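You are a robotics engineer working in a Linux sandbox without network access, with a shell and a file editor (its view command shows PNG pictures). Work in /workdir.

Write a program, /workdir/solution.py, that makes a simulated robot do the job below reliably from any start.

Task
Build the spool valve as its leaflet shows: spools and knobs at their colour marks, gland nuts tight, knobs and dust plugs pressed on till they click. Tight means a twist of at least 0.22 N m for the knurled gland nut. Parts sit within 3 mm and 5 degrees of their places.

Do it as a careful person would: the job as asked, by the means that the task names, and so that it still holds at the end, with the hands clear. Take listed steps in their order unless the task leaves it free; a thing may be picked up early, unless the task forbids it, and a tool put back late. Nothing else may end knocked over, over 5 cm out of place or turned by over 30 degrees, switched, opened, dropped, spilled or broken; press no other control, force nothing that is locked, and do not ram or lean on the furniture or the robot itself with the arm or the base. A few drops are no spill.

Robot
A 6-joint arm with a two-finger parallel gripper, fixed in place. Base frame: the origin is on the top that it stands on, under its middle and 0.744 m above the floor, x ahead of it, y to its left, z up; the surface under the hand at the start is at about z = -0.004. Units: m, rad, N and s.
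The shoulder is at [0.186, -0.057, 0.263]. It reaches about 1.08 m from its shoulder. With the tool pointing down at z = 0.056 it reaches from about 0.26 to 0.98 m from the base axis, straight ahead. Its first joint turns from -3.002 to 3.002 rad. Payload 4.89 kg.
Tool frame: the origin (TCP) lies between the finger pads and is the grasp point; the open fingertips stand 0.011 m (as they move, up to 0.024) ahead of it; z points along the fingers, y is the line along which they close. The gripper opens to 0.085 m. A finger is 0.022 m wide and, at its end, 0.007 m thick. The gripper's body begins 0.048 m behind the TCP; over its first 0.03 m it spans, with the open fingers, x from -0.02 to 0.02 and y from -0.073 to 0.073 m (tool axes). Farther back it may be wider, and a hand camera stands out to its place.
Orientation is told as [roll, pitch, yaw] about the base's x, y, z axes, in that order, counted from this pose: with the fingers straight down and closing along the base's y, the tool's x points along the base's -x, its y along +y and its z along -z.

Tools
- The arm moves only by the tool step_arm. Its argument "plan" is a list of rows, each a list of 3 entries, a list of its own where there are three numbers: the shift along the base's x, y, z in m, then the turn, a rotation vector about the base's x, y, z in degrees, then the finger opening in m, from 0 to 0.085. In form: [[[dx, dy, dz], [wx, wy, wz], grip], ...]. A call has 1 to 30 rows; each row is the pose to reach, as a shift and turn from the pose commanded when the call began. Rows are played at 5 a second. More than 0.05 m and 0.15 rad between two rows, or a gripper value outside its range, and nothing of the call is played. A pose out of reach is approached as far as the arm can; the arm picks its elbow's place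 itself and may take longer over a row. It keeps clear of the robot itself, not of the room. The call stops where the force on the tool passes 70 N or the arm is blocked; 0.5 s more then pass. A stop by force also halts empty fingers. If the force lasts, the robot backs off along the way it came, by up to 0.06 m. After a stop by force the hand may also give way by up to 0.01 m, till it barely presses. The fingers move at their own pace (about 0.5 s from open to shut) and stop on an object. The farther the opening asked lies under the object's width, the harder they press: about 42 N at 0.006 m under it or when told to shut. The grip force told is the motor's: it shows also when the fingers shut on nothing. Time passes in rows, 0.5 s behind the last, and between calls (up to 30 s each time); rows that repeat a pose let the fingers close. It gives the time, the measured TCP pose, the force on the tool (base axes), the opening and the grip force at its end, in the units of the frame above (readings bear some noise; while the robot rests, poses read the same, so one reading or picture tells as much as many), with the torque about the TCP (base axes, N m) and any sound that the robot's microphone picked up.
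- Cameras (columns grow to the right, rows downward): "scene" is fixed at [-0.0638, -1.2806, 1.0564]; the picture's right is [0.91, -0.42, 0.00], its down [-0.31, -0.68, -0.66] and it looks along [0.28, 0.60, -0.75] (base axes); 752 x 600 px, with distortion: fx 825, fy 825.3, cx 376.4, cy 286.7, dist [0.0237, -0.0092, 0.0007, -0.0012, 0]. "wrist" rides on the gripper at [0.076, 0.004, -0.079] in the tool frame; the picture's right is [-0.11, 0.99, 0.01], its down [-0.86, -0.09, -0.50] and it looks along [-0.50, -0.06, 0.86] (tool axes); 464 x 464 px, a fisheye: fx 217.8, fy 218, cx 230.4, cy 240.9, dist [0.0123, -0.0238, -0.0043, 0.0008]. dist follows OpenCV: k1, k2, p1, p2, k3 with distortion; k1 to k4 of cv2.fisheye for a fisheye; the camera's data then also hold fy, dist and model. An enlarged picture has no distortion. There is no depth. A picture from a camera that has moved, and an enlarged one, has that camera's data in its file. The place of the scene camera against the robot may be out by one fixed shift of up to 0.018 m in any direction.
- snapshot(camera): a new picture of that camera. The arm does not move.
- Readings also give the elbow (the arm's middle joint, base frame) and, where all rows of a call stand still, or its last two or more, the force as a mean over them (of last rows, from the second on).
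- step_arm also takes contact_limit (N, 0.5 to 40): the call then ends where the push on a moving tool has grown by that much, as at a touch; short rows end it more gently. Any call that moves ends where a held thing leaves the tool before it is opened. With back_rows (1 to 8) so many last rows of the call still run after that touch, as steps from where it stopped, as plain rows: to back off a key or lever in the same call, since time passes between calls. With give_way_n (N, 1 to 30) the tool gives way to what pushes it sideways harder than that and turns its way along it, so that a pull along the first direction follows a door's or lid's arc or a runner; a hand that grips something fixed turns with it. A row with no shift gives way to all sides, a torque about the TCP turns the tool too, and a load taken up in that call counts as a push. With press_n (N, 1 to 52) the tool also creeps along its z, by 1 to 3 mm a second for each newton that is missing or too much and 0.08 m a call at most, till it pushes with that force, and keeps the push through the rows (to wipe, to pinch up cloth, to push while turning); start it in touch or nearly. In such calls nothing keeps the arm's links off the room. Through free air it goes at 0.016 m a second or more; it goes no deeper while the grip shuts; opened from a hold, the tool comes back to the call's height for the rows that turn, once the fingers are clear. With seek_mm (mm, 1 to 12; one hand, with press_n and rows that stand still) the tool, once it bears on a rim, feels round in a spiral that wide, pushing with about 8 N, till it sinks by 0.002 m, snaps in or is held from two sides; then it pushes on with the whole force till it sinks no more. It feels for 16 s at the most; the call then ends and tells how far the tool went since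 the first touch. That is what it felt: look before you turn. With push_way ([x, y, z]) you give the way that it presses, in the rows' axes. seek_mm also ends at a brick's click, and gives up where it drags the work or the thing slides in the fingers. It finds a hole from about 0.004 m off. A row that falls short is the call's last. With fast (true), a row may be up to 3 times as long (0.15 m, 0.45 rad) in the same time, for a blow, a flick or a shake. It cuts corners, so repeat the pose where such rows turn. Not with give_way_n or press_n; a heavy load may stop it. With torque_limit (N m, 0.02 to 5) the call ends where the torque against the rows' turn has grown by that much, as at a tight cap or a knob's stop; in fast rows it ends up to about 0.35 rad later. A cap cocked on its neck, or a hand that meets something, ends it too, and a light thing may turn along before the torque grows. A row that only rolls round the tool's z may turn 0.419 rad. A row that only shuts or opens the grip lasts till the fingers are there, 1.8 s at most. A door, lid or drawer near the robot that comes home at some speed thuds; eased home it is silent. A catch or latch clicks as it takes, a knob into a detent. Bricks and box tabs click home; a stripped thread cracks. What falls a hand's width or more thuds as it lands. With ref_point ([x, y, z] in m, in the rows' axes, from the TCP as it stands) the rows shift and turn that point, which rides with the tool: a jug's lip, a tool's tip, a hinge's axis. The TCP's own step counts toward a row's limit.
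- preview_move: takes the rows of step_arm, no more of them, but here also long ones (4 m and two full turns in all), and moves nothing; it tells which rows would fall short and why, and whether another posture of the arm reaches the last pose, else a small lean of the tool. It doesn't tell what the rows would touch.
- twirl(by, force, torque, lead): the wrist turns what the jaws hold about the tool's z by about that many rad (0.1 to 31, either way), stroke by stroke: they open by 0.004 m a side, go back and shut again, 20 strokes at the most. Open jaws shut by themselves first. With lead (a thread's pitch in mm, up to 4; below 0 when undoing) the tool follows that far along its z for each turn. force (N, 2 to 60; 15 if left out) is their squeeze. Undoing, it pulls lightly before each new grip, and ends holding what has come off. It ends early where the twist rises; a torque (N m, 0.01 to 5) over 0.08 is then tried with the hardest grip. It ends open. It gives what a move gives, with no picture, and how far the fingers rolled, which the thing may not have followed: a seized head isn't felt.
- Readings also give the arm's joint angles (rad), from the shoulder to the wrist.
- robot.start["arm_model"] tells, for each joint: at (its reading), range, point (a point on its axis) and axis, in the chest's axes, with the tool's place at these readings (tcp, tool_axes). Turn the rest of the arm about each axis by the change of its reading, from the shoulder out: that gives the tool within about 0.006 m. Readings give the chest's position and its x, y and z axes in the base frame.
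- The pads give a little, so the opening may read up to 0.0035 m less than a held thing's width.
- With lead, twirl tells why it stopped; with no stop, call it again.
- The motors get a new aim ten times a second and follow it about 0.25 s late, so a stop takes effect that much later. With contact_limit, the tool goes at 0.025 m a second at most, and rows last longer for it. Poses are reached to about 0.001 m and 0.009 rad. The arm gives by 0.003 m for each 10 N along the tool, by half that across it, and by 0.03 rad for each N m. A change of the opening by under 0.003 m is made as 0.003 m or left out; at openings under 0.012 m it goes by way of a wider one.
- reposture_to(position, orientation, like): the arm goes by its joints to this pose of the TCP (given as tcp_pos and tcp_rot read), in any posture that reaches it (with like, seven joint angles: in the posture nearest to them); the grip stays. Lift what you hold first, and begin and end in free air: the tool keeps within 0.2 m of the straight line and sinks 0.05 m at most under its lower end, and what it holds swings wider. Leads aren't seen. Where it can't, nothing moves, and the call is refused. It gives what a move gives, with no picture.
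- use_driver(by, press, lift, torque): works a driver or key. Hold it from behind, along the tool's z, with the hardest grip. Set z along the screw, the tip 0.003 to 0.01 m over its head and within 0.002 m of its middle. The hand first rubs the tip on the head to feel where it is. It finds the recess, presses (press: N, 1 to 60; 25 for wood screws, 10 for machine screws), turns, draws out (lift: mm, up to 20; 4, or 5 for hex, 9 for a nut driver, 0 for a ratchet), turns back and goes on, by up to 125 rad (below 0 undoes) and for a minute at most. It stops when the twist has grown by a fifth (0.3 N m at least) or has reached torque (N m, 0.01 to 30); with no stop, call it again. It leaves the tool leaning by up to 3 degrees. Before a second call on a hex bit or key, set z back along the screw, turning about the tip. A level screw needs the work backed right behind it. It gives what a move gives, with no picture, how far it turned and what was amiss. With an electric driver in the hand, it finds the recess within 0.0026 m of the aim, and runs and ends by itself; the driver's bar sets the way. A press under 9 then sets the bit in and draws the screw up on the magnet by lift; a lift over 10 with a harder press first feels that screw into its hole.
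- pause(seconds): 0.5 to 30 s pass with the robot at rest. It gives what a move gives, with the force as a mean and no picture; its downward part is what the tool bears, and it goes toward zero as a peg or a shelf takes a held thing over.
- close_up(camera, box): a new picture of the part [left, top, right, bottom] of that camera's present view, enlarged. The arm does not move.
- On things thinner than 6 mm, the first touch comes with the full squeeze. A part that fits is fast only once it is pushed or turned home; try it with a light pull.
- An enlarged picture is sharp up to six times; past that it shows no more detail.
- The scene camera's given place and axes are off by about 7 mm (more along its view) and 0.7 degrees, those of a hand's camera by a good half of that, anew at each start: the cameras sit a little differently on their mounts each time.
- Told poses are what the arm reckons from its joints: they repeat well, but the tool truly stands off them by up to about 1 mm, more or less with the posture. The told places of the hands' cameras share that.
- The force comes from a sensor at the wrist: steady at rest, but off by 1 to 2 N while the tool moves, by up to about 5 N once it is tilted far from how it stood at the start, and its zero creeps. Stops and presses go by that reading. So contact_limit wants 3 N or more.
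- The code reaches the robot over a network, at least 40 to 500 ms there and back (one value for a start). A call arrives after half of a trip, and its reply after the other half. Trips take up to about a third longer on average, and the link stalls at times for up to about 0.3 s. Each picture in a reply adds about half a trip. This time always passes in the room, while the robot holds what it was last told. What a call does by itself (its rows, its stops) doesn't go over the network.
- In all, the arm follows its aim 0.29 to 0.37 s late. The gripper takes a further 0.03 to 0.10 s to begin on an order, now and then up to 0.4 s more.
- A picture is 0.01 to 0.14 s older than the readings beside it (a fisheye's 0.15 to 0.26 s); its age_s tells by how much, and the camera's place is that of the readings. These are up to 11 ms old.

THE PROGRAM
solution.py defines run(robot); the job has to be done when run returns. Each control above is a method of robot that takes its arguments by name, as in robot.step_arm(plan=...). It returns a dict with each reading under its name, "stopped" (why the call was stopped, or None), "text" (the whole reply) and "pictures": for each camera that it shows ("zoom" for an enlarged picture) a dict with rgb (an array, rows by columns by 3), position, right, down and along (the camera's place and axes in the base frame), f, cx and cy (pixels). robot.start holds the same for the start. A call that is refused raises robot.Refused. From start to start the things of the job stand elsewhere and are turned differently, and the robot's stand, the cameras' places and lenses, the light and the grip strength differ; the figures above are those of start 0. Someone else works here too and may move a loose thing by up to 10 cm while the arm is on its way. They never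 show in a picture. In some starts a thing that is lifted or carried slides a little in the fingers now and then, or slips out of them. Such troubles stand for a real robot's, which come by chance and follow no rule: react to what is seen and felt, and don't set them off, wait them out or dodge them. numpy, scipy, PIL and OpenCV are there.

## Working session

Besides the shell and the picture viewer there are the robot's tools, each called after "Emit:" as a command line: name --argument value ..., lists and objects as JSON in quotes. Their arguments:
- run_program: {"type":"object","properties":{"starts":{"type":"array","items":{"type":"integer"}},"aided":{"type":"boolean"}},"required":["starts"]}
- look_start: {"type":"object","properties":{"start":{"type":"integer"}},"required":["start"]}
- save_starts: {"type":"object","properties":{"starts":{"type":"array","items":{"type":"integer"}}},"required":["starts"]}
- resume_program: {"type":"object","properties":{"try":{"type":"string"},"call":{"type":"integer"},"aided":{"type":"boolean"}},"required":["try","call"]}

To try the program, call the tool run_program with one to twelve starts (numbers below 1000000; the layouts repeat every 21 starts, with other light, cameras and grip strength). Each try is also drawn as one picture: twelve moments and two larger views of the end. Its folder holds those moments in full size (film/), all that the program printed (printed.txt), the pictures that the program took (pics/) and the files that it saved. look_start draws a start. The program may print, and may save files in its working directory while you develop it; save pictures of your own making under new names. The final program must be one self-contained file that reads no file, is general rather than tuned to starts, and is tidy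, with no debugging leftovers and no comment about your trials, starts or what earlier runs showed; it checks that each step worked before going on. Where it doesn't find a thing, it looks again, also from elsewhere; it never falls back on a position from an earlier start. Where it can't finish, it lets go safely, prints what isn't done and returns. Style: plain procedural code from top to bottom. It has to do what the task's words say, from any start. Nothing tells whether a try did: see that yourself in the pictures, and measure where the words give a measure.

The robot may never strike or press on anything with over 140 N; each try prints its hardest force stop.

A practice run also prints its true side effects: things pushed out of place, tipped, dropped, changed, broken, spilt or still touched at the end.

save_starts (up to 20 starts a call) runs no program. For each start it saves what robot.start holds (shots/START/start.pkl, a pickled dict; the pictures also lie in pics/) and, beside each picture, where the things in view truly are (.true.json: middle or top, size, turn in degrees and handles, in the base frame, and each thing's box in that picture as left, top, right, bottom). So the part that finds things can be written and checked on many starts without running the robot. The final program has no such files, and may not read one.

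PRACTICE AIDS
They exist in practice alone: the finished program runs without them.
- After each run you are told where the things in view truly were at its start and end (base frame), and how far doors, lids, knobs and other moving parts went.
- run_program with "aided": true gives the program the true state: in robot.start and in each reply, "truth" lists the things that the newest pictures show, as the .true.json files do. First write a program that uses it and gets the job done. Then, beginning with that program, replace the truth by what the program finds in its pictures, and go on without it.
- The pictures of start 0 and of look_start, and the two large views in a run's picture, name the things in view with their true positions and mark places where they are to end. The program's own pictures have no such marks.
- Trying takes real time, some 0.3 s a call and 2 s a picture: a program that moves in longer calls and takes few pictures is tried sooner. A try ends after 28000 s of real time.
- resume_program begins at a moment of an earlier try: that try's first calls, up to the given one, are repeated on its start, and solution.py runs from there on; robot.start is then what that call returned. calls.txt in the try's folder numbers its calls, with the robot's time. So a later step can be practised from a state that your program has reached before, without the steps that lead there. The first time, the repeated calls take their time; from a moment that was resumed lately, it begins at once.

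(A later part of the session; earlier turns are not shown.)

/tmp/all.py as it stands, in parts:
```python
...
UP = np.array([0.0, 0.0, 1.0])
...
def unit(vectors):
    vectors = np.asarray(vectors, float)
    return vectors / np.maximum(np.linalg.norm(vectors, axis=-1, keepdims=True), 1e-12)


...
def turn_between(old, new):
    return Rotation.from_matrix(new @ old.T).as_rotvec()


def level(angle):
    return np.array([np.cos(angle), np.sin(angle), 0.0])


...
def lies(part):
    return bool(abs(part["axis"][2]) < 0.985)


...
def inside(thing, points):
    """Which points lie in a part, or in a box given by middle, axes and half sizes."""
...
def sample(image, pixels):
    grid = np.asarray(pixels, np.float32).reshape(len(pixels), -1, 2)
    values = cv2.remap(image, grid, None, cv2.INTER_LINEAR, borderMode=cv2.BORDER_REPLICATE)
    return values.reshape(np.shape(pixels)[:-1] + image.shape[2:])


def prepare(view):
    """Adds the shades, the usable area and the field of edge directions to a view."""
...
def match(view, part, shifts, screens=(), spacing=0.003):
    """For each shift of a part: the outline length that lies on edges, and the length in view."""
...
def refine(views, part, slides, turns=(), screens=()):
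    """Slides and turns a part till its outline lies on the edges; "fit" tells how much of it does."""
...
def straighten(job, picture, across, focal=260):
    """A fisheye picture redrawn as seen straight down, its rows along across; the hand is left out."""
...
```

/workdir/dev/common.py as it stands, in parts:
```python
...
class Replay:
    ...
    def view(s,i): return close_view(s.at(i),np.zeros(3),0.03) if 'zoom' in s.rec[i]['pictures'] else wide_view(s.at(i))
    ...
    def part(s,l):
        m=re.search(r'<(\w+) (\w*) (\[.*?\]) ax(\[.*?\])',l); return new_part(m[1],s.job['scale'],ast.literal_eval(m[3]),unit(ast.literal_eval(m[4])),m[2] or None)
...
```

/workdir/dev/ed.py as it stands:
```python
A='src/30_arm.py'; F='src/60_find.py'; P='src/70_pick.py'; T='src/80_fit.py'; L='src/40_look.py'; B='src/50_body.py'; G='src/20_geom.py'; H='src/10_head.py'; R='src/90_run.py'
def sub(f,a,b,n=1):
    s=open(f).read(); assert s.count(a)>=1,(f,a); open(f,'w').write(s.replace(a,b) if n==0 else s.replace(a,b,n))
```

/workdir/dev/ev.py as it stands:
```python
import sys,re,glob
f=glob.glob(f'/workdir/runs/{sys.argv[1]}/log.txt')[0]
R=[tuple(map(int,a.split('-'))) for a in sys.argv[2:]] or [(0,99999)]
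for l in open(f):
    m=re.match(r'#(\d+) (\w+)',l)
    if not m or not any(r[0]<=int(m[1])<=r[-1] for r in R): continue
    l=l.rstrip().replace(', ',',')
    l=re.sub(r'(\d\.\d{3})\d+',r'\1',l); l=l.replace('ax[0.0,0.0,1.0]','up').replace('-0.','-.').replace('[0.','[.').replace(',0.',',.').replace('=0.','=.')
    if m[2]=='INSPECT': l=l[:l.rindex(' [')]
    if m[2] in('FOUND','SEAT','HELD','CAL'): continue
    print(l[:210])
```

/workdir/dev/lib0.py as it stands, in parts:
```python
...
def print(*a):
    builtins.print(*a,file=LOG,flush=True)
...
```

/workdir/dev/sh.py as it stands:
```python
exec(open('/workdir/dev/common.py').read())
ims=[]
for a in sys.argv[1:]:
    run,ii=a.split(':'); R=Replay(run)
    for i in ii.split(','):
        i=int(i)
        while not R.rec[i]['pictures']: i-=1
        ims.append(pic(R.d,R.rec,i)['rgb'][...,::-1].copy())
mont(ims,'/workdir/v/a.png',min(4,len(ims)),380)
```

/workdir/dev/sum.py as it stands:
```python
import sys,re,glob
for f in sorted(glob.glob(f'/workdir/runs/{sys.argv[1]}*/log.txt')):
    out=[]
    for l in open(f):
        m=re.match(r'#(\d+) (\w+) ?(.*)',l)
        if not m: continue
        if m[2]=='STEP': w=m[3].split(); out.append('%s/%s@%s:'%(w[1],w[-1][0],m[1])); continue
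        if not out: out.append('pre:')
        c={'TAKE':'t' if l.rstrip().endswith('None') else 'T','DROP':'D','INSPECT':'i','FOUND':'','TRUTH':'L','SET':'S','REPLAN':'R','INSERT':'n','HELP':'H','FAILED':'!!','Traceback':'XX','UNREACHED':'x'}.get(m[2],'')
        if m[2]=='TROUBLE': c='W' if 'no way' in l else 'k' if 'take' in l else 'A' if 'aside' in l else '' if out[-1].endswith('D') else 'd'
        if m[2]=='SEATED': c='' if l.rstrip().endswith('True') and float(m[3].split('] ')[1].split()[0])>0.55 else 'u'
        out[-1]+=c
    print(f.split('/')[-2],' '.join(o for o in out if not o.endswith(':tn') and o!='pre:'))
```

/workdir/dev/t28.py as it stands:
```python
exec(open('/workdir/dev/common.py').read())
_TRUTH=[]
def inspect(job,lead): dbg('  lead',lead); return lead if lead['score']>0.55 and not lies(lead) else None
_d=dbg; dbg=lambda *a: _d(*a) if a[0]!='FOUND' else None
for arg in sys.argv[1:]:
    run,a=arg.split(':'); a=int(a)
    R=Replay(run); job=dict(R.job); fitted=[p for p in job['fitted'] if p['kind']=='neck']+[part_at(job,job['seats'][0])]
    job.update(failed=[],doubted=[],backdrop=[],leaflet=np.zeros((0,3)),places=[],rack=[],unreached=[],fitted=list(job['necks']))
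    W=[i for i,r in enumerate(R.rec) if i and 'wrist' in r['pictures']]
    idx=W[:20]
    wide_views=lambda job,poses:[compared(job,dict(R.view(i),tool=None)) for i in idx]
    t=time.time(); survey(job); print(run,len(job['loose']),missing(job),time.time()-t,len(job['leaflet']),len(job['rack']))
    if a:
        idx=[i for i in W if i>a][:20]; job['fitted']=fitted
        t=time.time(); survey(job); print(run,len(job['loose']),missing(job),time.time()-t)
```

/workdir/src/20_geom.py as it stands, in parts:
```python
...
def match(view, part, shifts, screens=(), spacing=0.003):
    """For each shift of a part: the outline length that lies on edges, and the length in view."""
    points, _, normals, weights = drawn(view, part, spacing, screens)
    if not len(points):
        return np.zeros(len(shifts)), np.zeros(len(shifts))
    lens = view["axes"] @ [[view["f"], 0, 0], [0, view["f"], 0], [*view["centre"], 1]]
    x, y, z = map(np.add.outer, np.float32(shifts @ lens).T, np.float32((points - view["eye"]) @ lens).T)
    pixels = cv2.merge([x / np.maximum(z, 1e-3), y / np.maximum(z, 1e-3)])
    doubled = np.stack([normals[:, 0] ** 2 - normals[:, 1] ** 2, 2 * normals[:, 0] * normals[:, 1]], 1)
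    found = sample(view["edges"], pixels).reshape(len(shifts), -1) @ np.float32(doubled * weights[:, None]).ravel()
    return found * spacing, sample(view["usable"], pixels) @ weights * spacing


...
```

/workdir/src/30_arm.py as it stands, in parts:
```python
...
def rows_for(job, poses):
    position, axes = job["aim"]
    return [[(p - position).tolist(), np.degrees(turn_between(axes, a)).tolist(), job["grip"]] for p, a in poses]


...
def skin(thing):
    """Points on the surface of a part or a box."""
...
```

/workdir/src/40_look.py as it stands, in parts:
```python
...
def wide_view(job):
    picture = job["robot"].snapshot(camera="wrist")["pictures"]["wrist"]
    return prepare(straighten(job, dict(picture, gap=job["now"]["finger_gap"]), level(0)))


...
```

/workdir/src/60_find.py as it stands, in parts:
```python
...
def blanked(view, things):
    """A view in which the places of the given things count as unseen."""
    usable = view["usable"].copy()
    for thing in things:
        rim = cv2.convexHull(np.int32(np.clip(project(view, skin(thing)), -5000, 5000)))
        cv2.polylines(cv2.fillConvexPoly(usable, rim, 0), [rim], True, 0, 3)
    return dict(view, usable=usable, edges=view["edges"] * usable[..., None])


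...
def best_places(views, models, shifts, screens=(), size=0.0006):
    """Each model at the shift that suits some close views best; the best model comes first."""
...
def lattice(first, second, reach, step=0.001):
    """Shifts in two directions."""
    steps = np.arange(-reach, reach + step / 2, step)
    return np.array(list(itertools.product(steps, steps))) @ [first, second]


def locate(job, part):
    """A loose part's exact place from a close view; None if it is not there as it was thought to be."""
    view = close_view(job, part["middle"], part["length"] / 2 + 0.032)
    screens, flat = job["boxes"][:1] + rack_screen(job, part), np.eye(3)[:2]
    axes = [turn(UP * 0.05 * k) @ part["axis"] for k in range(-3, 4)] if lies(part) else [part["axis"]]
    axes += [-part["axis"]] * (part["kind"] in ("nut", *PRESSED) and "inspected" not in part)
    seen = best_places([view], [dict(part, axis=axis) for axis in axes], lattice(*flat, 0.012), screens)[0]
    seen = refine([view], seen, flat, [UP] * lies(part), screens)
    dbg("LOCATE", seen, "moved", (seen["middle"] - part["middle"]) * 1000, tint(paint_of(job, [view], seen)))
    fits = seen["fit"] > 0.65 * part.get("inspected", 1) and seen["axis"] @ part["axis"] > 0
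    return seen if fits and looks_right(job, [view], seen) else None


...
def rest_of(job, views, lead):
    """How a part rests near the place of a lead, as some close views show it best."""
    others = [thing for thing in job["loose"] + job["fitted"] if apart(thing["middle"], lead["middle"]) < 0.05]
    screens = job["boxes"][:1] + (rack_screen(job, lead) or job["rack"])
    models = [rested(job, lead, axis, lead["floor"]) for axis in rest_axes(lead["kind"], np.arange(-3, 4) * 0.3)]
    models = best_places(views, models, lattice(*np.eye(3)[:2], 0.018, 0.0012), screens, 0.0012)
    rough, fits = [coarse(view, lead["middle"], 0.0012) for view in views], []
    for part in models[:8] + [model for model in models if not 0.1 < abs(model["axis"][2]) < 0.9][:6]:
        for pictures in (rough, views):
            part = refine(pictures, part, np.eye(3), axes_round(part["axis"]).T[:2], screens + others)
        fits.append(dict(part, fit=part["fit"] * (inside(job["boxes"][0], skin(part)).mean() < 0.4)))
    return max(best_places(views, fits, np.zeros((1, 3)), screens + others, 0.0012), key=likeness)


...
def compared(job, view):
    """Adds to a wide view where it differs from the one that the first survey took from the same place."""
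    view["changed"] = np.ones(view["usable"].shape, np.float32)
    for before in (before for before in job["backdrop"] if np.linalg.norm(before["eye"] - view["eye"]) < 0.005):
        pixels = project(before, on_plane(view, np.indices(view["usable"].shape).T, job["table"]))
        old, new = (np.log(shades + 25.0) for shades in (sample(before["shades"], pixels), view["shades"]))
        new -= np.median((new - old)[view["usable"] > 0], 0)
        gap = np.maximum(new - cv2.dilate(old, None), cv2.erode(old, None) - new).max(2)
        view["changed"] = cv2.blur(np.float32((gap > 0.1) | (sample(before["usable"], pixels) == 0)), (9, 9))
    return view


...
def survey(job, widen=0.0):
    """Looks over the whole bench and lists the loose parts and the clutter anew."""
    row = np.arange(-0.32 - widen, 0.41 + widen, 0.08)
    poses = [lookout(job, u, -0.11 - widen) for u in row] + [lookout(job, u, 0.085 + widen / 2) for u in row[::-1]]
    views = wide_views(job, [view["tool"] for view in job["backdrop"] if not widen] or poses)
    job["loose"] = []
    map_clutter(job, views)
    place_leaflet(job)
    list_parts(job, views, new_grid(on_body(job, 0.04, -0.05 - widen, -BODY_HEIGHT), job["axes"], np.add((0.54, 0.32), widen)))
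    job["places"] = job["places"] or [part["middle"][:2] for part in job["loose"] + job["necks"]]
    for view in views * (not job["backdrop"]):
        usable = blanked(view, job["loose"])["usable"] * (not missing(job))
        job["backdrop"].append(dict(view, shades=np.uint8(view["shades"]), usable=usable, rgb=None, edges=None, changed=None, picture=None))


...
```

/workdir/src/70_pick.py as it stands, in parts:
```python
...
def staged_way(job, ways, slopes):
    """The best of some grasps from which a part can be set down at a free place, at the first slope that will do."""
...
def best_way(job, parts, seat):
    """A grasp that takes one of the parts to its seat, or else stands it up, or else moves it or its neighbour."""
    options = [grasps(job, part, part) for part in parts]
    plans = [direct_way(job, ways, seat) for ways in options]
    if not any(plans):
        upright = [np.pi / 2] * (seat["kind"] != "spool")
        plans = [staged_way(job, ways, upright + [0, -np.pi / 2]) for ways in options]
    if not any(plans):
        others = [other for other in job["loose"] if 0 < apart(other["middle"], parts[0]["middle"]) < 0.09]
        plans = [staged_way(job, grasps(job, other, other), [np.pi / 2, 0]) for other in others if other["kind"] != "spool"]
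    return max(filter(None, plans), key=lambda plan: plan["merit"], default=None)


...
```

Emit:
run_program --starts '[23,24,25,26,27,30,42,43]' --aided true

```text
start 23: the program ran to its end; ended at 3199 s after 1248 calls; force stops 0; side effects: none; picture: runs/017_start23/film.png
truly, at the start (base frame, m): steel sleeve middle [0.4, -0.625, 0.016], turned 11.0 degrees; brass guide bush middle [0.173, -0.641, -0.004], turned -150.0 degrees; seal ring middle [0.458, -0.567, -0.005], turned -134.0 degrees; red-banded spool middle [0.405, -0.335, 0.047], turned -12.0 degrees; steel sleeve middle [0.438, -0.439, 0.016], turned -51.0 degrees; brass guide bush middle [0.131, -0.373, -0.004], turned -116.0 degrees; seal ring middle [0.426, -0.716, -0.005], turned 8.0 degrees; yellow-banded spool middle [0.411, -0.227, 0.047], turned -135.0 degrees; steel sleeve middle [0.254, -0.346, 0.016], turned 96.0 degrees; brass guide bush middle [0.329, -0.363, -0.004], turned 29.0 degrees; seal ring middle [0.148, -0.272, -0.005], turned -133.0 degrees; green-banded spool middle [0.408, -0.281, 0.047], turned 101.0 degrees; knurled gland nut middle [0.224, -0.896, 0.001], turned -67.0 degrees; red knob middle [0.359, -0.746, 0.005], turned 23.0 degrees; knurled gland nut middle [0.288, -0.78, 0.001], turned -72.0 degrees; yellow knob middle [0.155, -0.794, 0.005], turned 166.0 degrees
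truly, at the end (base frame, m): steel sleeve middle [0.331, -0.54, 0.024], turned 88.0 degrees; red-banded spool middle [0.334, -0.473, 0.049], turned -54.0 degrees; yellow-banded spool middle [0.113, -0.561, -0.001], turned 9.0 degrees; brass guide bush middle [0.329, -0.363, -0.004], turned 29.0 degrees; seal ring middle [0.148, -0.272, -0.005], turned -133.0 degrees; green-banded spool middle [0.328, -0.607, 0.049], turned -49.0 degrees; knurled gland nut middle [0.224, -0.896, 0.001], turned -67.0 degrees; red knob middle [0.334, -0.474, 0.103], turned -88.0 degrees; knurled gland nut middle [0.334, -0.473, 0.063], turned -159.0 degrees; yellow knob middle [0.155, -0.794, 0.005], turned 166.0 degrees; knurled gland nut middle [0.328, -0.606, 0.063], turned -75.0 degrees; green knob middle [0.328, -0.607, 0.103], turned 81.0 degrees; dust plug middle [0.283, -0.504, 0.054], turned 109.0 degrees; dust plug middle [0.281, -0.571, 0.054], turned 136.0 degrees; valve leaflet middle [0.602, -0.618, 0.119], turned -92.0 degrees; spool holder middle [0.408, -0.281, 0.006], turned -93.0 degrees
FAILED the spool at yellow was not found
The valve is built.

start 24: the program ran to its end; ended at 2460 s after 968 calls; force stops 0; side effects: none; picture: runs/017_start24/film.png
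truly, at the start (base frame, m): steel sleeve middle [0.314, -0.624, 0.023], turned 148.0 degrees; brass guide bush middle [0.402, -0.738, 0.004], turned -2.0 degrees; seal ring middle [0.485, -0.463, 0.003], turned 71.0 degrees; red-banded spool middle [0.437, -0.291, 0.053], turned -89.0 degrees; steel sleeve middle [0.3, -0.162, 0.023], turned -49.0 degrees; brass guide bush middle [0.358, -0.293, 0.004], turned -169.0 degrees; seal ring middle [0.439, -0.397, 0.003], turned -1.0 degrees; yellow-banded spool middle [0.442, -0.188, 0.053], turned -172.0 degrees; steel sleeve middle [0.223, -0.45, 0.023], turned -159.0 degrees; brass guide bush middle [0.281, -0.337, 0.004], turned -45.0 degrees; seal ring middle [0.391, -0.6, 0.003], turned 124.0 degrees; green-banded spool middle [0.44, -0.239, 0.053], turned 86.0 degrees; knurled gland nut middle [0.446, -0.557, 0.008], turned 57.0 degrees; red knob middle [0.221, -0.798, 0.012], turned -42.0 degrees; knurled gland nut middle [0.229, -0.31, 0.008], turned 79.0 degrees; yellow knob middle [0.48, -0.756, 0.012], turned -93.0 degrees
truly, at the end (base frame, m): steel sleeve middle [0.365, -0.464, 0.031], turned -51.0 degrees; brass guide bush middle [0.36, -0.308, 0.004], turned -53.0 degrees; yellow-banded spool middle [0.252, -0.47, 0.006], turned -84.0 degrees; seal ring middle [0.391, -0.6, 0.003], turned 124.0 degrees; knurled gland nut middle [0.446, -0.557, 0.008], turned 57.0 degrees; red knob middle [0.359, -0.4, 0.106], turned -40.0 degrees; knurled gland nut middle [0.371, -0.528, 0.068], turned 100.0 degrees; yellow knob middle [0.48, -0.756, 0.012], turned -93.0 degrees; knurled gland nut middle [0.359, -0.4, 0.068], turned 134.0 degrees; green knob middle [0.371, -0.527, 0.106], turned 63.0 degrees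; dust plug middle [0.315, -0.436, 0.059], turned 122.0 degrees; dust plug middle [0.146, -0.516, 0.008], turned 6.0 degrees
FAILED the spool at yellow was not found
FAILED there is no room to set the plug down
The valve is built.

start 25: the simulator could not run this start; take another

start 26: the program ran to its end; ended at 1516 s after 527 calls; force stops 0; side effects: none; picture: runs/017_start26/film.png
truly, at the start (base frame, m): steel sleeve middle [0.416, -0.272, 0.015], turned 10.0 degrees; brass guide bush middle [0.408, -0.008, -0.005], turned -21.0 degrees; seal ring middle [0.169, -0.195, -0.006], turned 172.0 degrees; red-banded spool middle [0.349, -0.034, 0.046], turned 27.0 degrees; steel sleeve middle [0.406, -0.448, 0.015], turned -7.0 degrees; brass guide bush middle [0.415, -0.396, -0.005], turned -139.0 degrees; seal ring middle [0.216, -0.29, -0.006], turned 66.0 degrees; yellow-banded spool middle [0.331, -0.14, 0.046], turned 139.0 degrees; steel sleeve middle [0.406, -0.337, 0.015], turned 113.0 degrees; brass guide bush middle [0.483, -0.629, -0.005], turned 21.0 degrees; seal ring middle [0.246, -0.687, -0.006], turned -89.0 degrees; green-banded spool middle [0.34, -0.087, 0.046], turned -25.0 degrees; knurled gland nut middle [0.268, -0.506, 0.0], turned 22.0 degrees; red knob middle [0.349, -0.647, 0.004], turned -93.0 degrees; knurled gland nut middle [0.154, -0.328, 0.0], turned 56.0 degrees; yellow knob middle [0.393, -0.55, 0.004], turned 118.0 degrees
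truly, at the end (base frame, m): seal ring middle [0.169, -0.195, -0.006], turned 172.0 degrees; red-banded spool middle [0.349, -0.034, 0.046], turned 27.0 degrees; brass guide bush middle [0.415, -0.396, -0.005], turned -139.0 degrees; yellow-banded spool middle [0.328, -0.341, 0.048], turned 139.0 degrees; steel sleeve middle [0.475, -0.322, 0.003], turned -54.0 degrees; green-banded spool middle [0.33, -0.407, 0.048], turned -26.0 degrees; knurled gland nut middle [0.473, -0.578, 0.011], turned 163.0 degrees; red knob middle [0.349, -0.647, 0.004], turned -93.0 degrees; knurled gland nut middle [0.328, -0.341, 0.062], turned 143.0 degrees; yellow knob middle [0.328, -0.341, 0.101], turned 111.0 degrees; knurled gland nut middle [0.33, -0.407, 0.062], turned -39.0 degrees; green knob middle [0.33, -0.407, 0.101], turned 58.0 degrees; dust plug middle [0.278, -0.309, 0.053], turned 54.0 degrees; dust plug middle [0.28, -0.375, 0.053], turned 20.0 degrees; valve leaflet middle [0.6, -0.326, 0.127], turned -97.0 degrees; spool holder middle [0.34, -0.087, 0.005], turned -99.0 degrees
FAILED the sleeve at red does not go home
The valve is built.

start 27: the program did not end by itself; ended at 157 s after 79 calls; force stops 0; side effects: none; picture: runs/017_start27/film.png
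truly, at the start (base frame, m): steel sleeve middle [0.173, -0.325, 0.018], turned 45.0 degrees; brass guide bush middle [0.179, -0.426, -0.002], turned -165.0 degrees; seal ring middle [0.149, -0.846, -0.003], turned -158.0 degrees; red-banded spool middle [0.393, -0.361, 0.048], turned -17.0 degrees; steel sleeve middle [0.314, -0.336, 0.018], turned -134.0 degrees; brass guide bush middle [0.179, -0.687, -0.002], turned 86.0 degrees; seal ring middle [0.186, -0.618, -0.003], turned -135.0 degrees; yellow-banded spool middle [0.396, -0.414, 0.048], turned 179.0 degrees; steel sleeve middle [0.21, -0.272, 0.018], turned 166.0 degrees; brass guide bush middle [0.212, -0.566, -0.002], turned -68.0 degrees; seal ring middle [0.37, -0.491, -0.003], turned 116.0 degrees; green-banded spool middle [0.389, -0.308, 0.048], turned -132.0 degrees; knurled gland nut middle [0.401, -0.768, 0.003], turned -141.0 degrees; red knob middle [0.242, -0.751, 0.007], turned 85.0 degrees; knurled gland nut middle [0.152, -0.77, 0.003], turned 62.0 degrees; yellow knob middle [0.127, -0.502, 0.007], turned -76.0 degrees
truly, at the end (base frame, m): steel sleeve middle [0.173, -0.325, 0.018], turned 45.0 degrees; brass guide bush middle [0.179, -0.426, -0.002], turned -165.0 degrees; seal ring middle [0.149, -0.846, -0.003], turned -158.0 degrees; red-banded spool middle [0.393, -0.361, 0.048], turned -17.0 degrees; steel sleeve middle [0.314, -0.336, 0.018], turned -134.0 degrees; brass guide bush middle [0.179, -0.687, -0.002], turned 86.0 degrees; seal ring middle [0.186, -0.618, -0.003], turned -135.0 degrees; yellow-banded spool middle [0.396, -0.414, 0.048], turned 179.0 degrees; steel sleeve middle [0.21, -0.272, 0.018], turned 166.0 degrees; brass guide bush middle [0.212,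 -0.566, -0.002], turned -68.0 degrees; seal ring middle [0.37, -0.491, -0.003], turned 116.0 degrees; green-banded spool middle [0.389, -0.308, 0.048], turned -132.0 degrees; knurled gland nut middle [0.401, -0.768, 0.003], turned -141.0 degrees; red knob middle [0.242, -0.751, 0.007], turned 85.0 degrees; knurled gland nut middle [0.152, -0.77, 0.003], turned 62.0 degrees; yellow knob middle [0.127, -0.502, 0.007], turned -76.0 degrees

start 30: the simulator could not run this start; take another

start 42: the program ran to its end; ended at 1941 s after 751 calls; force stops 0; side effects: none; picture: runs/017_start42/film.png
truly, at the start (base frame, m): steel sleeve middle [0.302, -0.198, 0.021], turned -122.0 degrees; brass guide bush middle [0.365, -0.27, 0.001], turned 87.0 degrees; seal ring middle [0.494, -0.476, 0.0], turned 166.0 degrees; red-banded spool middle [0.458, -0.284, 0.052], turned 12.0 degrees; steel sleeve middle [0.197, -0.388, 0.021], turned -59.0 degrees; brass guide bush middle [0.452, -0.574, 0.001], turned -69.0 degrees; seal ring middle [0.387, -0.659, 0.0], turned -107.0 degrees; yellow-banded spool middle [0.438, -0.333, 0.052], turned -106.0 degrees; steel sleeve middle [0.217, -0.329, 0.021], turned 73.0 degrees; brass guide bush middle [0.227, -0.238, 0.001], turned 16.0 degrees; seal ring middle [0.543, -0.699, 0.0], turned 35.0 degrees; green-banded spool middle [0.479, -0.235, 0.052], turned 93.0 degrees; knurled gland nut middle [0.279, -0.844, 0.006], turned 167.0 degrees; red knob middle [0.309, -0.485, 0.01], turned -132.0 degrees; knurled gland nut middle [0.344, -0.698, 0.006], turned 63.0 degrees; yellow knob middle [0.256, -0.698, 0.01], turned -57.0 degrees
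truly, at the end (base frame, m): 
FAILED there is no room to set the sleeve down
The valve is built.

start 43: the program ran to its end; ended at 3639 s after 1502 calls; force stops 0; side effects: none; picture: runs/017_start43/film.png
truly, at the start (base frame, m): steel sleeve middle [0.466, -0.657, 0.023], turned 84.0 degrees; brass guide bush middle [0.432, -0.696, 0.003], turned -118.0 degrees; seal ring middle [0.397, -0.595, 0.002], turned -96.0 degrees; red-banded spool middle [0.383, -0.328, 0.053], turned -88.0 degrees; steel sleeve middle [0.453, -0.328, 0.023], turned -35.0 degrees; brass guide bush middle [0.445, -0.621, 0.003], turned -56.0 degrees; seal ring middle [0.372, -0.439, 0.002], turned 171.0 degrees; yellow-banded spool middle [0.4, -0.278, 0.053], turned 161.0 degrees; steel sleeve middle [0.3, -0.348, 0.023], turned 11.0 degrees; brass guide bush middle [0.399, -0.554, 0.003], turned 1.0 degrees; seal ring middle [0.217, -0.583, 0.002], turned -111.0 degrees; green-banded spool middle [0.366, -0.378, 0.053], turned -68.0 degrees; knurled gland nut middle [0.169, -0.865, 0.008], turned 134.0 degrees; red knob middle [0.201, -0.766, 0.011], turned -74.0 degrees; knurled gland nut middle [0.184, -0.674, 0.008], turned 89.0 degrees; yellow knob middle [0.376, -0.859, 0.011], turned 117.0 degrees
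truly, at the end (base frame, m): red-banded spool middle [0.344, -0.538, 0.055], turned -112.0 degrees; yellow-banded spool middle [0.346, -0.603, 0.055], turned 106.0 degrees; green-banded spool middle [0.348, -0.668, 0.055], turned -73.0 degrees; knurled gland nut middle [0.347, -0.603, 0.069], turned 180.0 degrees; red knob middle [0.344, -0.538, 0.107], turned -83.0 degrees; knurled gland nut middle [0.344, -0.538, 0.069], turned -84.0 degrees; yellow knob middle [0.346, -0.603, 0.107], turned 78.0 degrees; knurled gland nut middle [0.349, -0.668, 0.069], turned 119.0 degrees; green knob middle [0.348, -0.668, 0.107], turned 46.0 degrees; dust plug middle [0.298, -0.572, 0.059], turned -73.0 degrees; dust plug middle [0.336, -0.746, 0.007], turned 9.0 degrees; valve leaflet middle [0.633, -0.59, 0.134], turned -83.0 degrees
FAILED the plug in port T cannot be taken from where it lies
The valve is built.
```

```bash
cd /workdir; timeout 60 python dev/sum.py 017 | cut -c1-900; tail -12 runs/017_start27/log.txt | cut -c1-250; ls runs/017_start25 runs/017_start30 2>&1 | head; tail -5 runs/017_start27/printed.txt | cut -c1-300
```

```text
017_start23 pre:i sleeve/y@104:tDuuiLxxxxtn sleeve/g@164:tDuuiLxxxTStn spool/r@236:tDLtn spool/y@276:tDiLxxxxxTSxTiLWWiWi!! spool/g@537:xxtn bush/r@555:tDLtn bush/y@599: bush/g@599:tdLtn seal/y@656: seal/g@656:tdLtduuLtn nut/r@727:tDLtn nut/y@777: knob/r@797:tDLtixxTSxxxTixxxxTASiLxtRxxtn knob/y@977: plug/P@992:tDuuLtixxTRxtdLxtnH plug/T@1096:xtixxxtnHHHuuiLxxxxxTSTStn
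017_start24 sleeve/y@94:tDLtn sleeve/g@136:tDuuiLxxxTSxtn spool/r@214:tD spool/y@228:tDiLxxxxxxxxxxxxxxxxxxxxxTSWixxxxxxWiiiixxxxxxWiiiii!! bush/y@614: bush/g@614:tDLtn seal/y@672: nut/y@709: nut/g@709:tDLtn knob/r@755:tDLtn knob/y@796: knob/g@796:tDLtn plug/P@837:tDLtn plug/T@881:tiTDLtixTSxTAx!!
017_start25 
017_start26 sleeve/r@78:tDHHHH!! sleeve/g@134:tDiLxxxTSxxTStn spool/r@228: bush/r@257: seal/r@290: nut/r@320: nut/y@320:tDH nut/g@342:tDuuiLtn knob/r@400: knob/g@415:tDLtnH plug/T@481:tDuuLtn
017_start27 
017_start30 
017_start42 sleeve/y@94:tDuuiLxxxxxxxTAx!! sleeve/g@158:tDuuiLxxxxxTStn spool/r@237:tDLtn spool/y@277: spool/g@277:tDuuiLtn bush/y@346: bush/g@346:tDLtn seal/y@405: seal/g@405:tDuuLtn nut/r@451:tDLtn nut/y@499: nut/g@499:tDLtixxxxtn knob/r@564:tDuuLtn knob/y@609: knob/g@609:tDuuLtnH plug/P@662:tDuuiLtn plug/T@718:xTStn
017_start43 sleeve/y@96:tDiiiiiLtn sleeve/g@187:WixTDiLxxxxxTSxxTSxTSTStn spool/r@361:tDuuiLxxxxxTSxxxxxxxxxxWitn spool/y@515:tDLtiiLtn spool/g@593:tDLtn bush/r@634:tDuuLtn bush/g@697:tkiLtkiLxxTDiLxxxTSxTStn seal/r@856:xtDLtn seal/y@899:xtn seal/g@916:tDLtn nut/r@958:tDLtn nut/y@1008:tixxxxxxxxxxxxxxTDLxtn knob/r@1145:tDLtn knob/y@1186:tnH knob/g@1209:tDLtnH plug/P@1258:tDuuiLtn plug/T@1316:WiWiWi!!
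  68 survey/wide_views/travel {'plan': 9} t 139.4 [0.4377, -0.6367, 0.182] [-0.002, -0.002, 0.024] F [-0.03, -0.27, 0.24] Tz -0.02 g 0.0 37.9 
  69 survey/wide_views/wide_view snapshot 
  70 survey/wide_views/travel {'plan': 9} t 142.8 [0.4365, -0.5557, 0.1822] [0.0, 0.0, 0.019] F [-0.01, -0.27, 0.0] Tz 0.0 g 0.0 37.8 
  71 survey/wide_views/wide_view snapshot 
  72 survey/wide_views/travel {'plan': 9} t 146.4 [0.4338, -0.4753, 0.182] [0.0, 0.0, 0.019] F [0.25, -0.2, 0.19] Tz 0.0 g 0.0 37.9 
  73 survey/wide_views/wide_view snapshot 
  74 survey/wide_views/travel {'plan': 9} t 149.7 [0.4332, -0.3951, 0.182] [0.0, 0.0, 0.019] F [0.17, -0.31, -0.08] Tz 0.0 g 0.0 37.5 
  75 survey/wide_views/wide_view snapshot 
  76 survey/wide_views/travel {'plan': 9} t 153.2 [0.4313, -0.3142, 0.1819] [0.0, 0.0, 0.019] F [0.17, -0.18, 0.22] Tz 0.01 g 0.0 37.9 
  77 survey/wide_views/wide_view snapshot 
  78 survey/wide_views/travel {'plan': 9} t 156.6 [0.4292, -0.2332, 0.182] [0.0, 0.0, 0.019] F [-0.11, -0.21, 0.33] Tz 0.0 g 0.0 37.7 
  79 survey/wide_views/wide_view snapshot 
runs/017_start25:
log.txt
pics
printed.txt
solution.py

runs/017_start30:
log.txt
pics
printed.txt
```

```bash
cd /workdir && tail -n 2 runs/017_start25/log.txt runs/017_start30/log.txt runs/017_start25/printed.txt runs/017_start30/printed.txt | cut -c1-200; cat runs/017*/log.txt | grep preview_move | sed -E 's/.*preview_move //; s/[-0-9.]+/N/g; s/(N, )+N/N/g' | cut -c1-110| sort | uniq -c | sort -rn | head -12; free -m; cat /sys/fs/cgroup/memory.max /sys/fs/cgroup/memory.events /sys/fs/cgroup/memory.peak 2>/dev/null; df -h /workdir | tail -1; du -sh runs
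```

```text
==> runs/017_start25/log.txt <==
  78 survey/wide_views/travel {'plan': 9} t 143.0 [0.4278, -0.3153, 0.1799] [0.0, 0.002, -0.073] F [0.02, -0.44, -0.54] Tz 0.01 g 0.0 32.6 
  79 survey/wide_views/wide_view snapshot 

==> runs/017_start30/log.txt <==
  77 survey/wide_views/travel {'plan': 8} t 133.0 [0.4553, -0.216, 0.1851] [-0.002, -0.003, -0.066] F [0.28, -0.2, -0.56] Tz 0.01 g 0.0 26.5 
  78 survey/wide_views/wide_view snapshot 

==> runs/017_start25/printed.txt <==

==> runs/017_start30/printed.txt <==
    448 every row is in reach
    113 would fall short: row N (row N: joint N at its end (N is at the shoulder); short by N m and N rad; another pos
     25 would fall short: row N (row N: the arm would meet the robot's body; short by N m and N rad; no clear posture 
      9 would fall short: row N (row N: the arm would meet the robot's body; short by N m and N rad; another posture o
      2 would fall short: row N (row N: joint N at its end (N is at the shoulder); short by N m and N rad; no clear po
      1 would fall short: row N (row N: joint N at its end (N is at the shoulder); short by N m and N rad; another p
               total        used        free      shared  buff/cache   available
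Mem:            3984         321        3478          13         416        3663
Swap:              0           0           0
/dev/vda        252G  6.2G   75G   8% /
4.8G	runs
```

```bash
cd /workdir && (timeout 500 python -c "
import sys,resource; sys.argv=['x','017_start23:0']
exec(open('dev/t28.py').read()); print(resource.getrusage(0).ru_maxrss/1e3,'MB')" | tail -4 | cut -c1-200); grep -h "would fall" runs/017_start23/log.txt | head -12 | cut -c1-220
```

```text
  lead <spool red [0.4051, -0.3358, 0.0469] ax[0.0, 0.0, 1.0] score=0.7734>
017_start23 20 [] 26.635475158691406 1380 1
663.304 MB
  146 direct_way/<genexpr>/gets_to preview_move would fall short: row 9, 10, 11 (row 9: joint 6 at its end (1 is at the shoulder); short by 0.014 m and 2.88 rad; another posture of the arm reaches t
  147 direct_way/<genexpr>/gets_to preview_move would fall short: row 7, 8, 9, 10, 11 (row 7: joint 6 at its end (1 is at the shoulder); short by 0.006 m and 2.915 rad; another posture of the arm re
  148 best_way/staged_way/gets_to preview_move would fall short: row 7, 8, 9, 10, 11 (row 7: joint 6 at its end (1 is at the shoulder); short by 0.016 m and 3.072 rad; another posture of the arm re
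  150 direct_way/<genexpr>/gets_to preview_move would fall short: row 8, 9, 10 (row 8: joint 6 at its end (1 is at the shoulder); short by 0.006 m and 2.618 rad; another posture of the arm reaches t
  205 best_way/staged_way/gets_to preview_move would fall short: row 7, 8, 9, 10, 11 (row 7: joint 6 at its end (1 is at the shoulder); short by 0.004 m and 2.81 rad; another posture of the arm rea
  206 best_way/staged_way/gets_to preview_move would fall short: row 6, 7, 8, 9, 10 (row 6: joint 6 at its end (1 is at the shoulder); short by 0.003 m and 2.723 rad; another posture of the arm rea
  207 best_way/staged_way/gets_to preview_move would fall short: row 7, 8, 9, 10, 11 (row 7: joint 6 at its end (1 is at the shoulder); short by 0.003 m and 2.688 rad; another posture of the arm re
  314 direct_way/<genexpr>/gets_to preview_move would fall short: row 7, 8, 9, 10, 11 (row 7: joint 6 at its end (1 is at the shoulder); short by 0.004 m and 2.618 rad; another posture of the arm re
  315 best_way/staged_way/gets_to preview_move would fall short: row 6, 7, 8, 9, 10 (row 6: joint 6 at its end (1 is at the shoulder); short by 0.003 m and 2.74 rad; another posture of the arm reac
  316 best_way/staged_way/gets_to preview_move would fall short: row 7, 8, 9, 10, 11 (row 7: joint 6 at its end (1 is at the shoulder); short by 0.003 m and 2.513 rad; another posture of the arm re
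  317 best_way/staged_way/gets_to preview_move would fall short: row 6, 7, 8, 9, 10 (row 6: joint 6 at its end (1 is at the shoulder); short by 0.004 m and 2.705 rad; another posture of the arm rea
  318 best_way/staged_way/gets_to preview_move would fall short: row 6, 7, 8, 9, 10 (row 6: joint 6 at its end (1 is at the shoulder); short by 0.003 m and 2.653 rad; another posture of the arm rea
```

```bash
cd /workdir && python - <<'E'
exec(open('dev/ed.py').read())
sub(A,'''    position, axes = job["aim"]
    return [[(p - position).tolist(), np.degrees(turn_between(axes, a)).tolist(), job["grip"]] for p, a in poses]
''','''    """Poses as the rows of a plan; a turn is counted on past half a circle."""
    rows, last = [], np.zeros(3)
    for position, axes in poses:
        vector = turn_between(job["aim"][1], axes)
        last = vector - 2 * np.pi * unit(vector) * (np.linalg.norm(vector - last) > np.pi)
        rows.append([(position - job["aim"][0]).tolist(), np.degrees(last).tolist(), job["grip"]])
    return rows
''')
sub(G,'''    found = sample(view["edges"], pixels).reshape(len(shifts), -1) @ np.float32(doubled * weights[:, None]).ravel()
    return found * spacing, sample(view["usable"], pixels) @ weights * spacing
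''','''    usable, edges = sample(view["usable"], pixels), sample(view["edges"], pixels)
    edges = cv2.copyTo(edges, usable).reshape(len(shifts), -1)
    return edges @ np.float32(doubled * weights[:, None]).ravel() * spacing, usable @ weights * spacing
''')
sub(F,'''    return dict(view, usable=usable, edges=view["edges"] * usable[..., None])''','''    return dict(view, usable=usable)''')
sub(L,'''    return prepare(straighten(job, dict(picture, gap=job["now"]["finger_gap"]), level(0)))
''','''    view = prepare(straighten(job, dict(picture, gap=job["now"]["finger_gap"]), level(0)))
    return dict(view, shades=np.uint8(view["shades"] + 0.5))
''')
sub(F,'''dict(view, shades=np.uint8(view["shades"]), usable=usable, rgb=None, edges=None, changed=None, picture=None))''','''dict(view, usable=usable, rgb=None, edges=None, changed=None, picture=None))''')
sub(F,'''    view["changed"] = np.ones(view["usable"].shape, np.float32)
''','''    view["changed"] = np.ones_like(view["usable"])
''')
E
(timeout 500 python -c "
import sys,resource; sys.argv=['x','017_start23:0']
exec(open('dev/t28.py').read()); print(resource.getrusage(0).ru_maxrss/1e3,'MB')" | tail -4 | cut -c1-200); timeout 60 python dev/ev.py 017_start26 78-134 | cut -c1-150 | grep -v HELP;  timeout 60 python dev/ev.py 017_start23 300-540 | cut -c1-200 | grep -v "UNREACH\|TRUTH" | head -20
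```

```text
  lead <spool red [0.4051, -0.3358, 0.0469] ax[0.0, 0.0, 1.0] score=0.7734>
017_start23 20 [] 28.532056093215942 1380 1
383.88 MB
#78 STEP 0 sleeve at red
#81 TAKE sleeve at red <sleeve  [.416,-.273,.015] up score=1.134> 9.451 [30.0,.0] 0.041 [.0,.0,.033] None
#83 LOCATE <sleeve  [.416,-.271,.015] up fit=.914 score=.564> moved [-.162,1.574,.0] [177.617,.049]
#88 DROP sleeve 6 0
#88 TROUBLE None 0 []
#92 SEATED sleeve at red [-.33,-.0,3.54] 0.773 0.389 [195.183,.245] True
#94 SEATED sleeve at red [-.34,.0,3.56] 0.789 0.395 [199.603,.270] True
#102 SEATED sleeve at red [-.41,.0,3.55] 0.740 0.378 [200.161,.253] True
#110 SEATED sleeve at red [-.33,-.0,3.42] 0.798 0.405 [196.574,.238] True
#118 SEATED sleeve at red [-.28,.0,3.5] 0.786 0.402 [195.466,.255] True
#118 FAILED the sleeve at red does not go home
#119 STEP 1 sleeve at yellow
#121 TAKE sleeve at yellow <sleeve  [.405,-.449,.015] up score=1.142> 9.299 [20.0,.0] 0.041 [.0,.0,.033] None
#123 LOCATE <sleeve  [.406,-.448,.015] up fit=.940 score=.699> moved [.565,1.857,.0] [156.029,.033]
#128 HOLD sleeve [.14,-.23,-.0] [.18,-.23,-.04] [.18,-.23,-.04] lean [.1,.1] fit 0.950 0.946 0.946
#130 INSERT sleeve at yellow foot over inside/home -25.16 28.41 off [.13,-.17] [.3,-.2,-.9]
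#134 SEATED sleeve at yellow [-.29,-.0,.07] 0.958 0.673 [179.580,.020] True
#134 STEP 2 sleeve at green
#313 INSPECT <spool yellow [.546,-.258,-.001] ax[.5,.866,.0] score=1.152> -> <spool yellow [.547,-.258,-.002] ax[.499,.867,-.003] fit=.886 score=.598> True 5
#320 TAKE spool at yellow <spool yellow [.547,-.258,-.002] ax[.499,.867,-.003] fit=.886 score=.598> 2.734 [-118.0,58.0] 0.025 [-.023,.0,-.006] [.698,[.105,-.511,-.009],-1.571]
#323 LOCATE <spool yellow [.547,-.258,-.002] ax[.498,.867,-.003] fit=.852 score=.567> moved [-.184,.311,.0] [48.743,.716]
#329 HOLD spool [.52,-.63,.0] [1.38,-.66,.2] [1.38,-.66,.2] lean [-2.6,-2.6] fit 0.681 0.692 0.692
#331 SET <spool yellow [.105,-.511,.040] ax[.0,.0,-1.0] fit=.681 score=.598>
#337 TAKE spool at yellow <spool yellow [.105,-.511,.040] ax[.0,.0,-1.0] fit=.681 score=.598> 1.301 [-40.0,50.0] 0.025 [.029,-.0,-.003] [1.396,[.105,-.511,-.009],0]
#340 LOCATE <spool yellow [.105,-.512,.040] ax[.0,.0,-1.0] fit=.934 score=.635> moved [.023,-.453,.0] [171.387,.081]
#348 INSPECT <spool yellow [.105,-.511,.040] ax[.0,.0,-1.0] fit=.681 score=.598> -> <spool yellow [.094,-.506,.044] ax[.032,.021,.999] fit=.381 score=.285> False 4
#365 TROUBLE no way []
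#405 TROUBLE no way []
#466 INSPECT <spool yellow [.301,-.504,.058] ax[-.0,-1.0,.0] score=.355> -> <spool yellow [.298,-.498,.092] ax[-.017,-.602,.799] fit=.158 score=.161> False 5
#466 TROUBLE no way []
#536 INSPECT <spool yellow [.303,-.568,.058] ax[.0,1.0,.0] score=.372> -> <spool yellow [.295,-.565,.053] ax[.065,.993,-.095] fit=.209 score=.207> True 5
#536 FAILED the spool at yellow was not found
#537 STEP 5 spool at green
#540 TAKE spool at green <spool green [.409,-.281,.046] up score=1.009> 7.74 [150.0,10.0] 0.025 [-.005,.0,.045] None
```

```bash
cd /workdir && timeout 100 python dev/sh.py 017_start26:92,134 017_start23:340,1160; timeout 60 python dev/ev.py 017_start24 250-430 | cut -c1-200 | grep -v "UNREACH\|TRUTH" | head -8; timeout 60 python dev/ev.py 017_start23 1096-1180 | cut -c1-200 | grep -v "UNREACH\|TRUTH"
```

```text
#262 INSPECT <spool yellow [.250,-.471,.006] ax[-.996,-.087,.0] score=.904> -> <spool yellow [.252,-.471,.005] ax[-.997,-.073,.027] fit=.621 score=.513> True 4
#307 TAKE spool at yellow <plug  [.288,-.533,.008] up score=1.257> -1.455 [-40.0,-30.0] 0.025 [-.004,.0,.024] [.698,[.147,-.524,-.001],1.571]
#310 LOCATE <plug  [.288,-.532,.008] up fit=.958 score=.695> moved [-.086,.601,.0] [212.067,.794]
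#316 HOLD plug [-.16,.01,.0] [-1.99,.34,2.48] [-1.88,.31,2.32] lean [.2,.4] fit 0.972 0.965 0.966
#318 SET <plug  [.147,-.524,.008] ax[-.0,.0,1.0] fit=.972 score=1.257>
#320 TROUBLE no way [<spool yellow [.252,-.471,.005] ax[-.997,-.073,.027] fit=.621 score=.513>]
#369 INSPECT <spool yellow [.251,-.472,.006] ax[-.996,-.087,.0] score=.827> -> <spool yellow [.252,-.471,.005] ax[-.996,-.078,.034] fit=.626 score=.516> True 4
#375 TROUBLE no way [<spool yellow [.252,-.471,.005] ax[-.996,-.078,.034] fit=.626 score=.516>]
#1096 SEATED plug in port P [-.27,.0,-.03] 0.966 0.635 [214.816,.726] True
#1096 STEP 19 plug in port T
#1098 TAKE plug in port T <plug  [.078,-.481,.000] up score=1.008> 7.067 [-20.0,.0] 0.035 [.0,.0,.023] None
#1100 LOCATE <plug  [.074,-.480,.000] up fit=.637 score=.726> moved [-4.846,.311,.0] [215.405,.714]
#1108 INSPECT <plug  [.078,-.481,.000] up score=1.008> -> <plug  [.076,-.481,-.006] ax[-.007,-.011,1.0] fit=.927 score=.877> True 4
#1112 TAKE plug in port T <plug  [.076,-.481,-.006] up fit=.927 score=.877> 4.029 [-80.0,10.0] 0.035 [-.000,-.0,.023] None
#1115 LOCATE <plug  [.076,-.481,-.006] up fit=.93 score=.745> moved [.106,-.055,.0] [215.702,.723]
#1121 HOLD plug [.2,-.27,-.0] [-.11,-.28,.46] [-.4,-.22,.99] lean [-.4,-.3] fit 0.766 0.773 0.781
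#1123 INSERT plug in port T foot over inside/home -4.363 1.796 off [.31,-.0] [.6,.6,-1.1]
#1128 SEATED plug in port T [.18,.0,1.12] 0.821 0.656 [216.883,.774] True
#1128 HELP plug in port T 0.001 False
#1136 SEATED plug in port T [.89,-.0,1.49] 0.814 0.551 [215.947,.774] True
#1136 HELP plug in port T 0.001 False
#1144 SEATED plug in port T [1.99,.0,2.18] 0.802 0.231 [215.195,.79] True
#1146 SEATED plug in port T [2.01,-.0,1.92] 0.950 0.395 [215.494,.729] True
#1146 HELP plug in port T 0.001 False
#1154 SEATED plug in port T [.15,.0,4.99] 0.272 0.164 [215.146,.739] True
#1156 SEATED plug in port T [-.18,.0,-.56] 0.407 0.221 [215.355,.658] True
```

View /workdir/v/a.png

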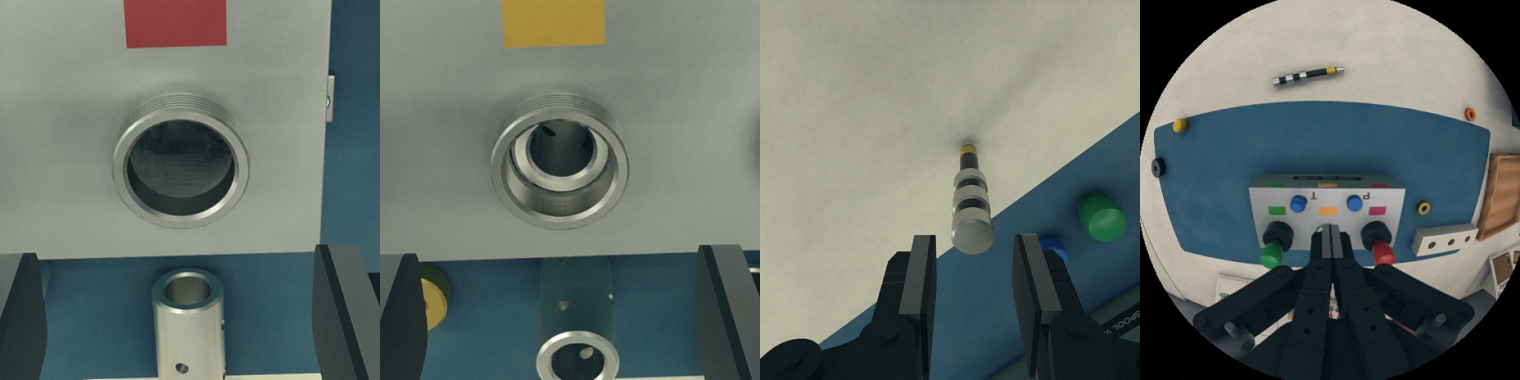

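```bash
cd /workdir && python - <<'E' | cut -c1-300
import re,glob,collections,numpy as np
S=collections.defaultdict(list)
for f in glob.glob('runs/01[3-7]*/log.txt'):
    for l in open(f):
        m=re.match(r'#(\d+) SEATED (\w+) .*? (\[.*?\]) (\S+) (\S+) .* (\w+)$',l)
        if m: S[m[2]].append((round(min(float(m[4]),(float(m[4])+float(m[5]))/2),2),eval(m[3])[2],m[6][0]))
for k,v in S.items(): print(k,'home',[x[0] for x in sorted(v) if abs(x[1])<1.5 and x[2]=='T'][:8],'other',[x for x in sorted(v)[::-1] if not(abs(x[1])<1.5 and x[2]=='T')][:7])
exec(open('dev/ed.py').read())
sub(P,'''        upright = [np.pi / 2] * (seat["kind"] != "spool")
        plans = [staged_way(job, ways, upright + [0, -np.pi / 2]) for ways in options]
''','''        slopes = [0] if seat["kind"] == "spool" else [np.pi / 2, 0, -np.pi / 2]
        plans = [staged_way(job, ways, slopes) for ways in options]
''')
sub(F,'''        fits.append(dict(part, fit=part["fit"] * (inside(job["boxes"][0], skin(part)).mean() < 0.4)))
''','''        sunk = skin(part)[:, 2].min() < lead["floor"] - 0.0035 or inside(job["boxes"][0], skin(part)).mean() > 0.4
        fits.append(dict(part, fit=0) if sunk else part)
''')
sub(F,'''    seen = best_places([view], [dict(part, axis=axis) for axis in axes], lattice(*flat, 0.012), screens)[0]
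    seen = refine([view], seen, flat, [UP] * lies(part), screens)
''','''    models = best_places([view], [dict(part, axis=axis) for axis in axes], lattice(*flat, 0.012), screens)
    seen = max((refine([view], model, flat, [UP] * lies(part), screens) for model in models), key=likeness)
''')
E
timeout 60 python dev/ev.py 017_start43 1316-1400 697-760 | cut -c1-200 | grep -v "UNREACH\|TRUTH"
```

```text
sleeve home [0.66, 0.69, 0.7, 0.7, 0.71, 0.73, 0.73, 0.73] other [(0.8, 50.48, 'T'), (0.8, 50.39, 'T'), (0.8, 50.39, 'T'), (0.8, 50.11, 'T'), (0.8, 49.44, 'T'), (0.8, -1.51, 'T'), (0.79, 50.39, 'T')]
spool home [0.66, 0.66, 0.67, 0.67, 0.69, 0.7, 0.7, 0.71] other [(0.74, 1.82, 'T'), (0.21, 1.66, 'F'), (0.21, 1.52, 'F'), (0.19, 27.34, 'F'), (0.18, 34.11, 'F'), (0.18, 34.06, 'F'), (0.18, 32.27, 'T')]
plug home [0.31, 0.68, 0.73, 0.74, 0.74, 0.76, 0.77, 0.77] other [(0.8, 1.69, 'T'), (0.67, 1.92, 'T'), (0.52, 2.18, 'T'), (0.22, 4.99, 'T'), (0.15, 4.93, 'F'), (0.13, 5.1, 'F'), (0.13, 4.26, 'F')]
bush home [0.72, 0.75, 0.76, 0.76, 0.77, 0.77, 0.77, 0.77] other [(0.53, 4.01, 'F'), (0.45, 2.84, 'F')]
seal home [0.77, 0.77, 0.77, 0.78, 0.78, 0.79, 0.79, 0.79] other [(0.77, -1.63, 'T'), (0.56, -1.45, 'F'), (0.55, -1.59, 'F'), (0.54, -1.6, 'F'), (0.53, -1.45, 'F'), (0.52, -0.82, 'F'), (0.51, -2.26, 'F')]
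nut home [0.69, 0.72, 0.74, 0.75, 0.75, 0.76, 0.76, 0.76] other [(0.77, 4.97, 'T'), (0.77, 4.94, 'T'), (0.24, -2.86, 'T'), (0.2, 2.19, 'T')]
knob home [0.7, 0.72, 0.72, 0.72, 0.73, 0.73, 0.73, 0.73] other [(0.8, -1.52, 'T'), (0.79, -1.51, 'T'), (0.79, -1.65, 'T'), (0.79, -1.9, 'T'), (0.76, -1.71, 'T'), (0.74, -1.93, 'T'), (0.74, -1.94, 'T')]
#697 SEATED bush at yellow [-.14,-.0,-1.3] 0.886 0.651 [43.861,.542] True
#697 STEP 8 bush at green
#698 TAKE bush at green <bush  [.398,-.553,.003] up score=1.123> 2.447 [10.0,20.0] 0.040 [-.007,-.0,.021] None
#700 LOCATE <bush  [.398,-.553,.003] up fit=.981 score=.785> moved [.445,-.478,.0] [40.824,.543]
#703 TROUBLE take 0.040
#730 INSPECT <bush  [.398,-.553,.003] up score=1.087> -> <bush  [.398,-.553,.002] ax[.003,.002,1.0] fit=.931 score=.679> True 5
#731 TAKE bush at green <bush  [.398,-.553,.002] up fit=.931 score=.679> 1.417 [-170.0,-20.0] 0.040 [.007,.0,.021] None
#733 LOCATE <bush  [.398,-.553,.002] up fit=.991 score=.652> moved [-.104,.018,.0] [43.917,.513]
#736 TROUBLE take 0.040
#1316 SEATED plug in port P [-.25,.0,-.37] 0.954 0.619 [215.625,.752] True
#1316 STEP 19 plug in port T
#1316 TROUBLE no way [<plug  [.335,-.746,.007] ax[-.907,.001,.421] fit=.955 score=.632>]
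#1367 INSPECT <plug  [.332,-.748,.007] up score=.910> -> <plug  [.335,-.746,.007] ax[-.903,.0,.429] fit=.963 score=.641> True 5
#1367 TROUBLE no way [<plug  [.335,-.746,.007] ax[-.903,.0,.429] fit=.963 score=.641>]
```

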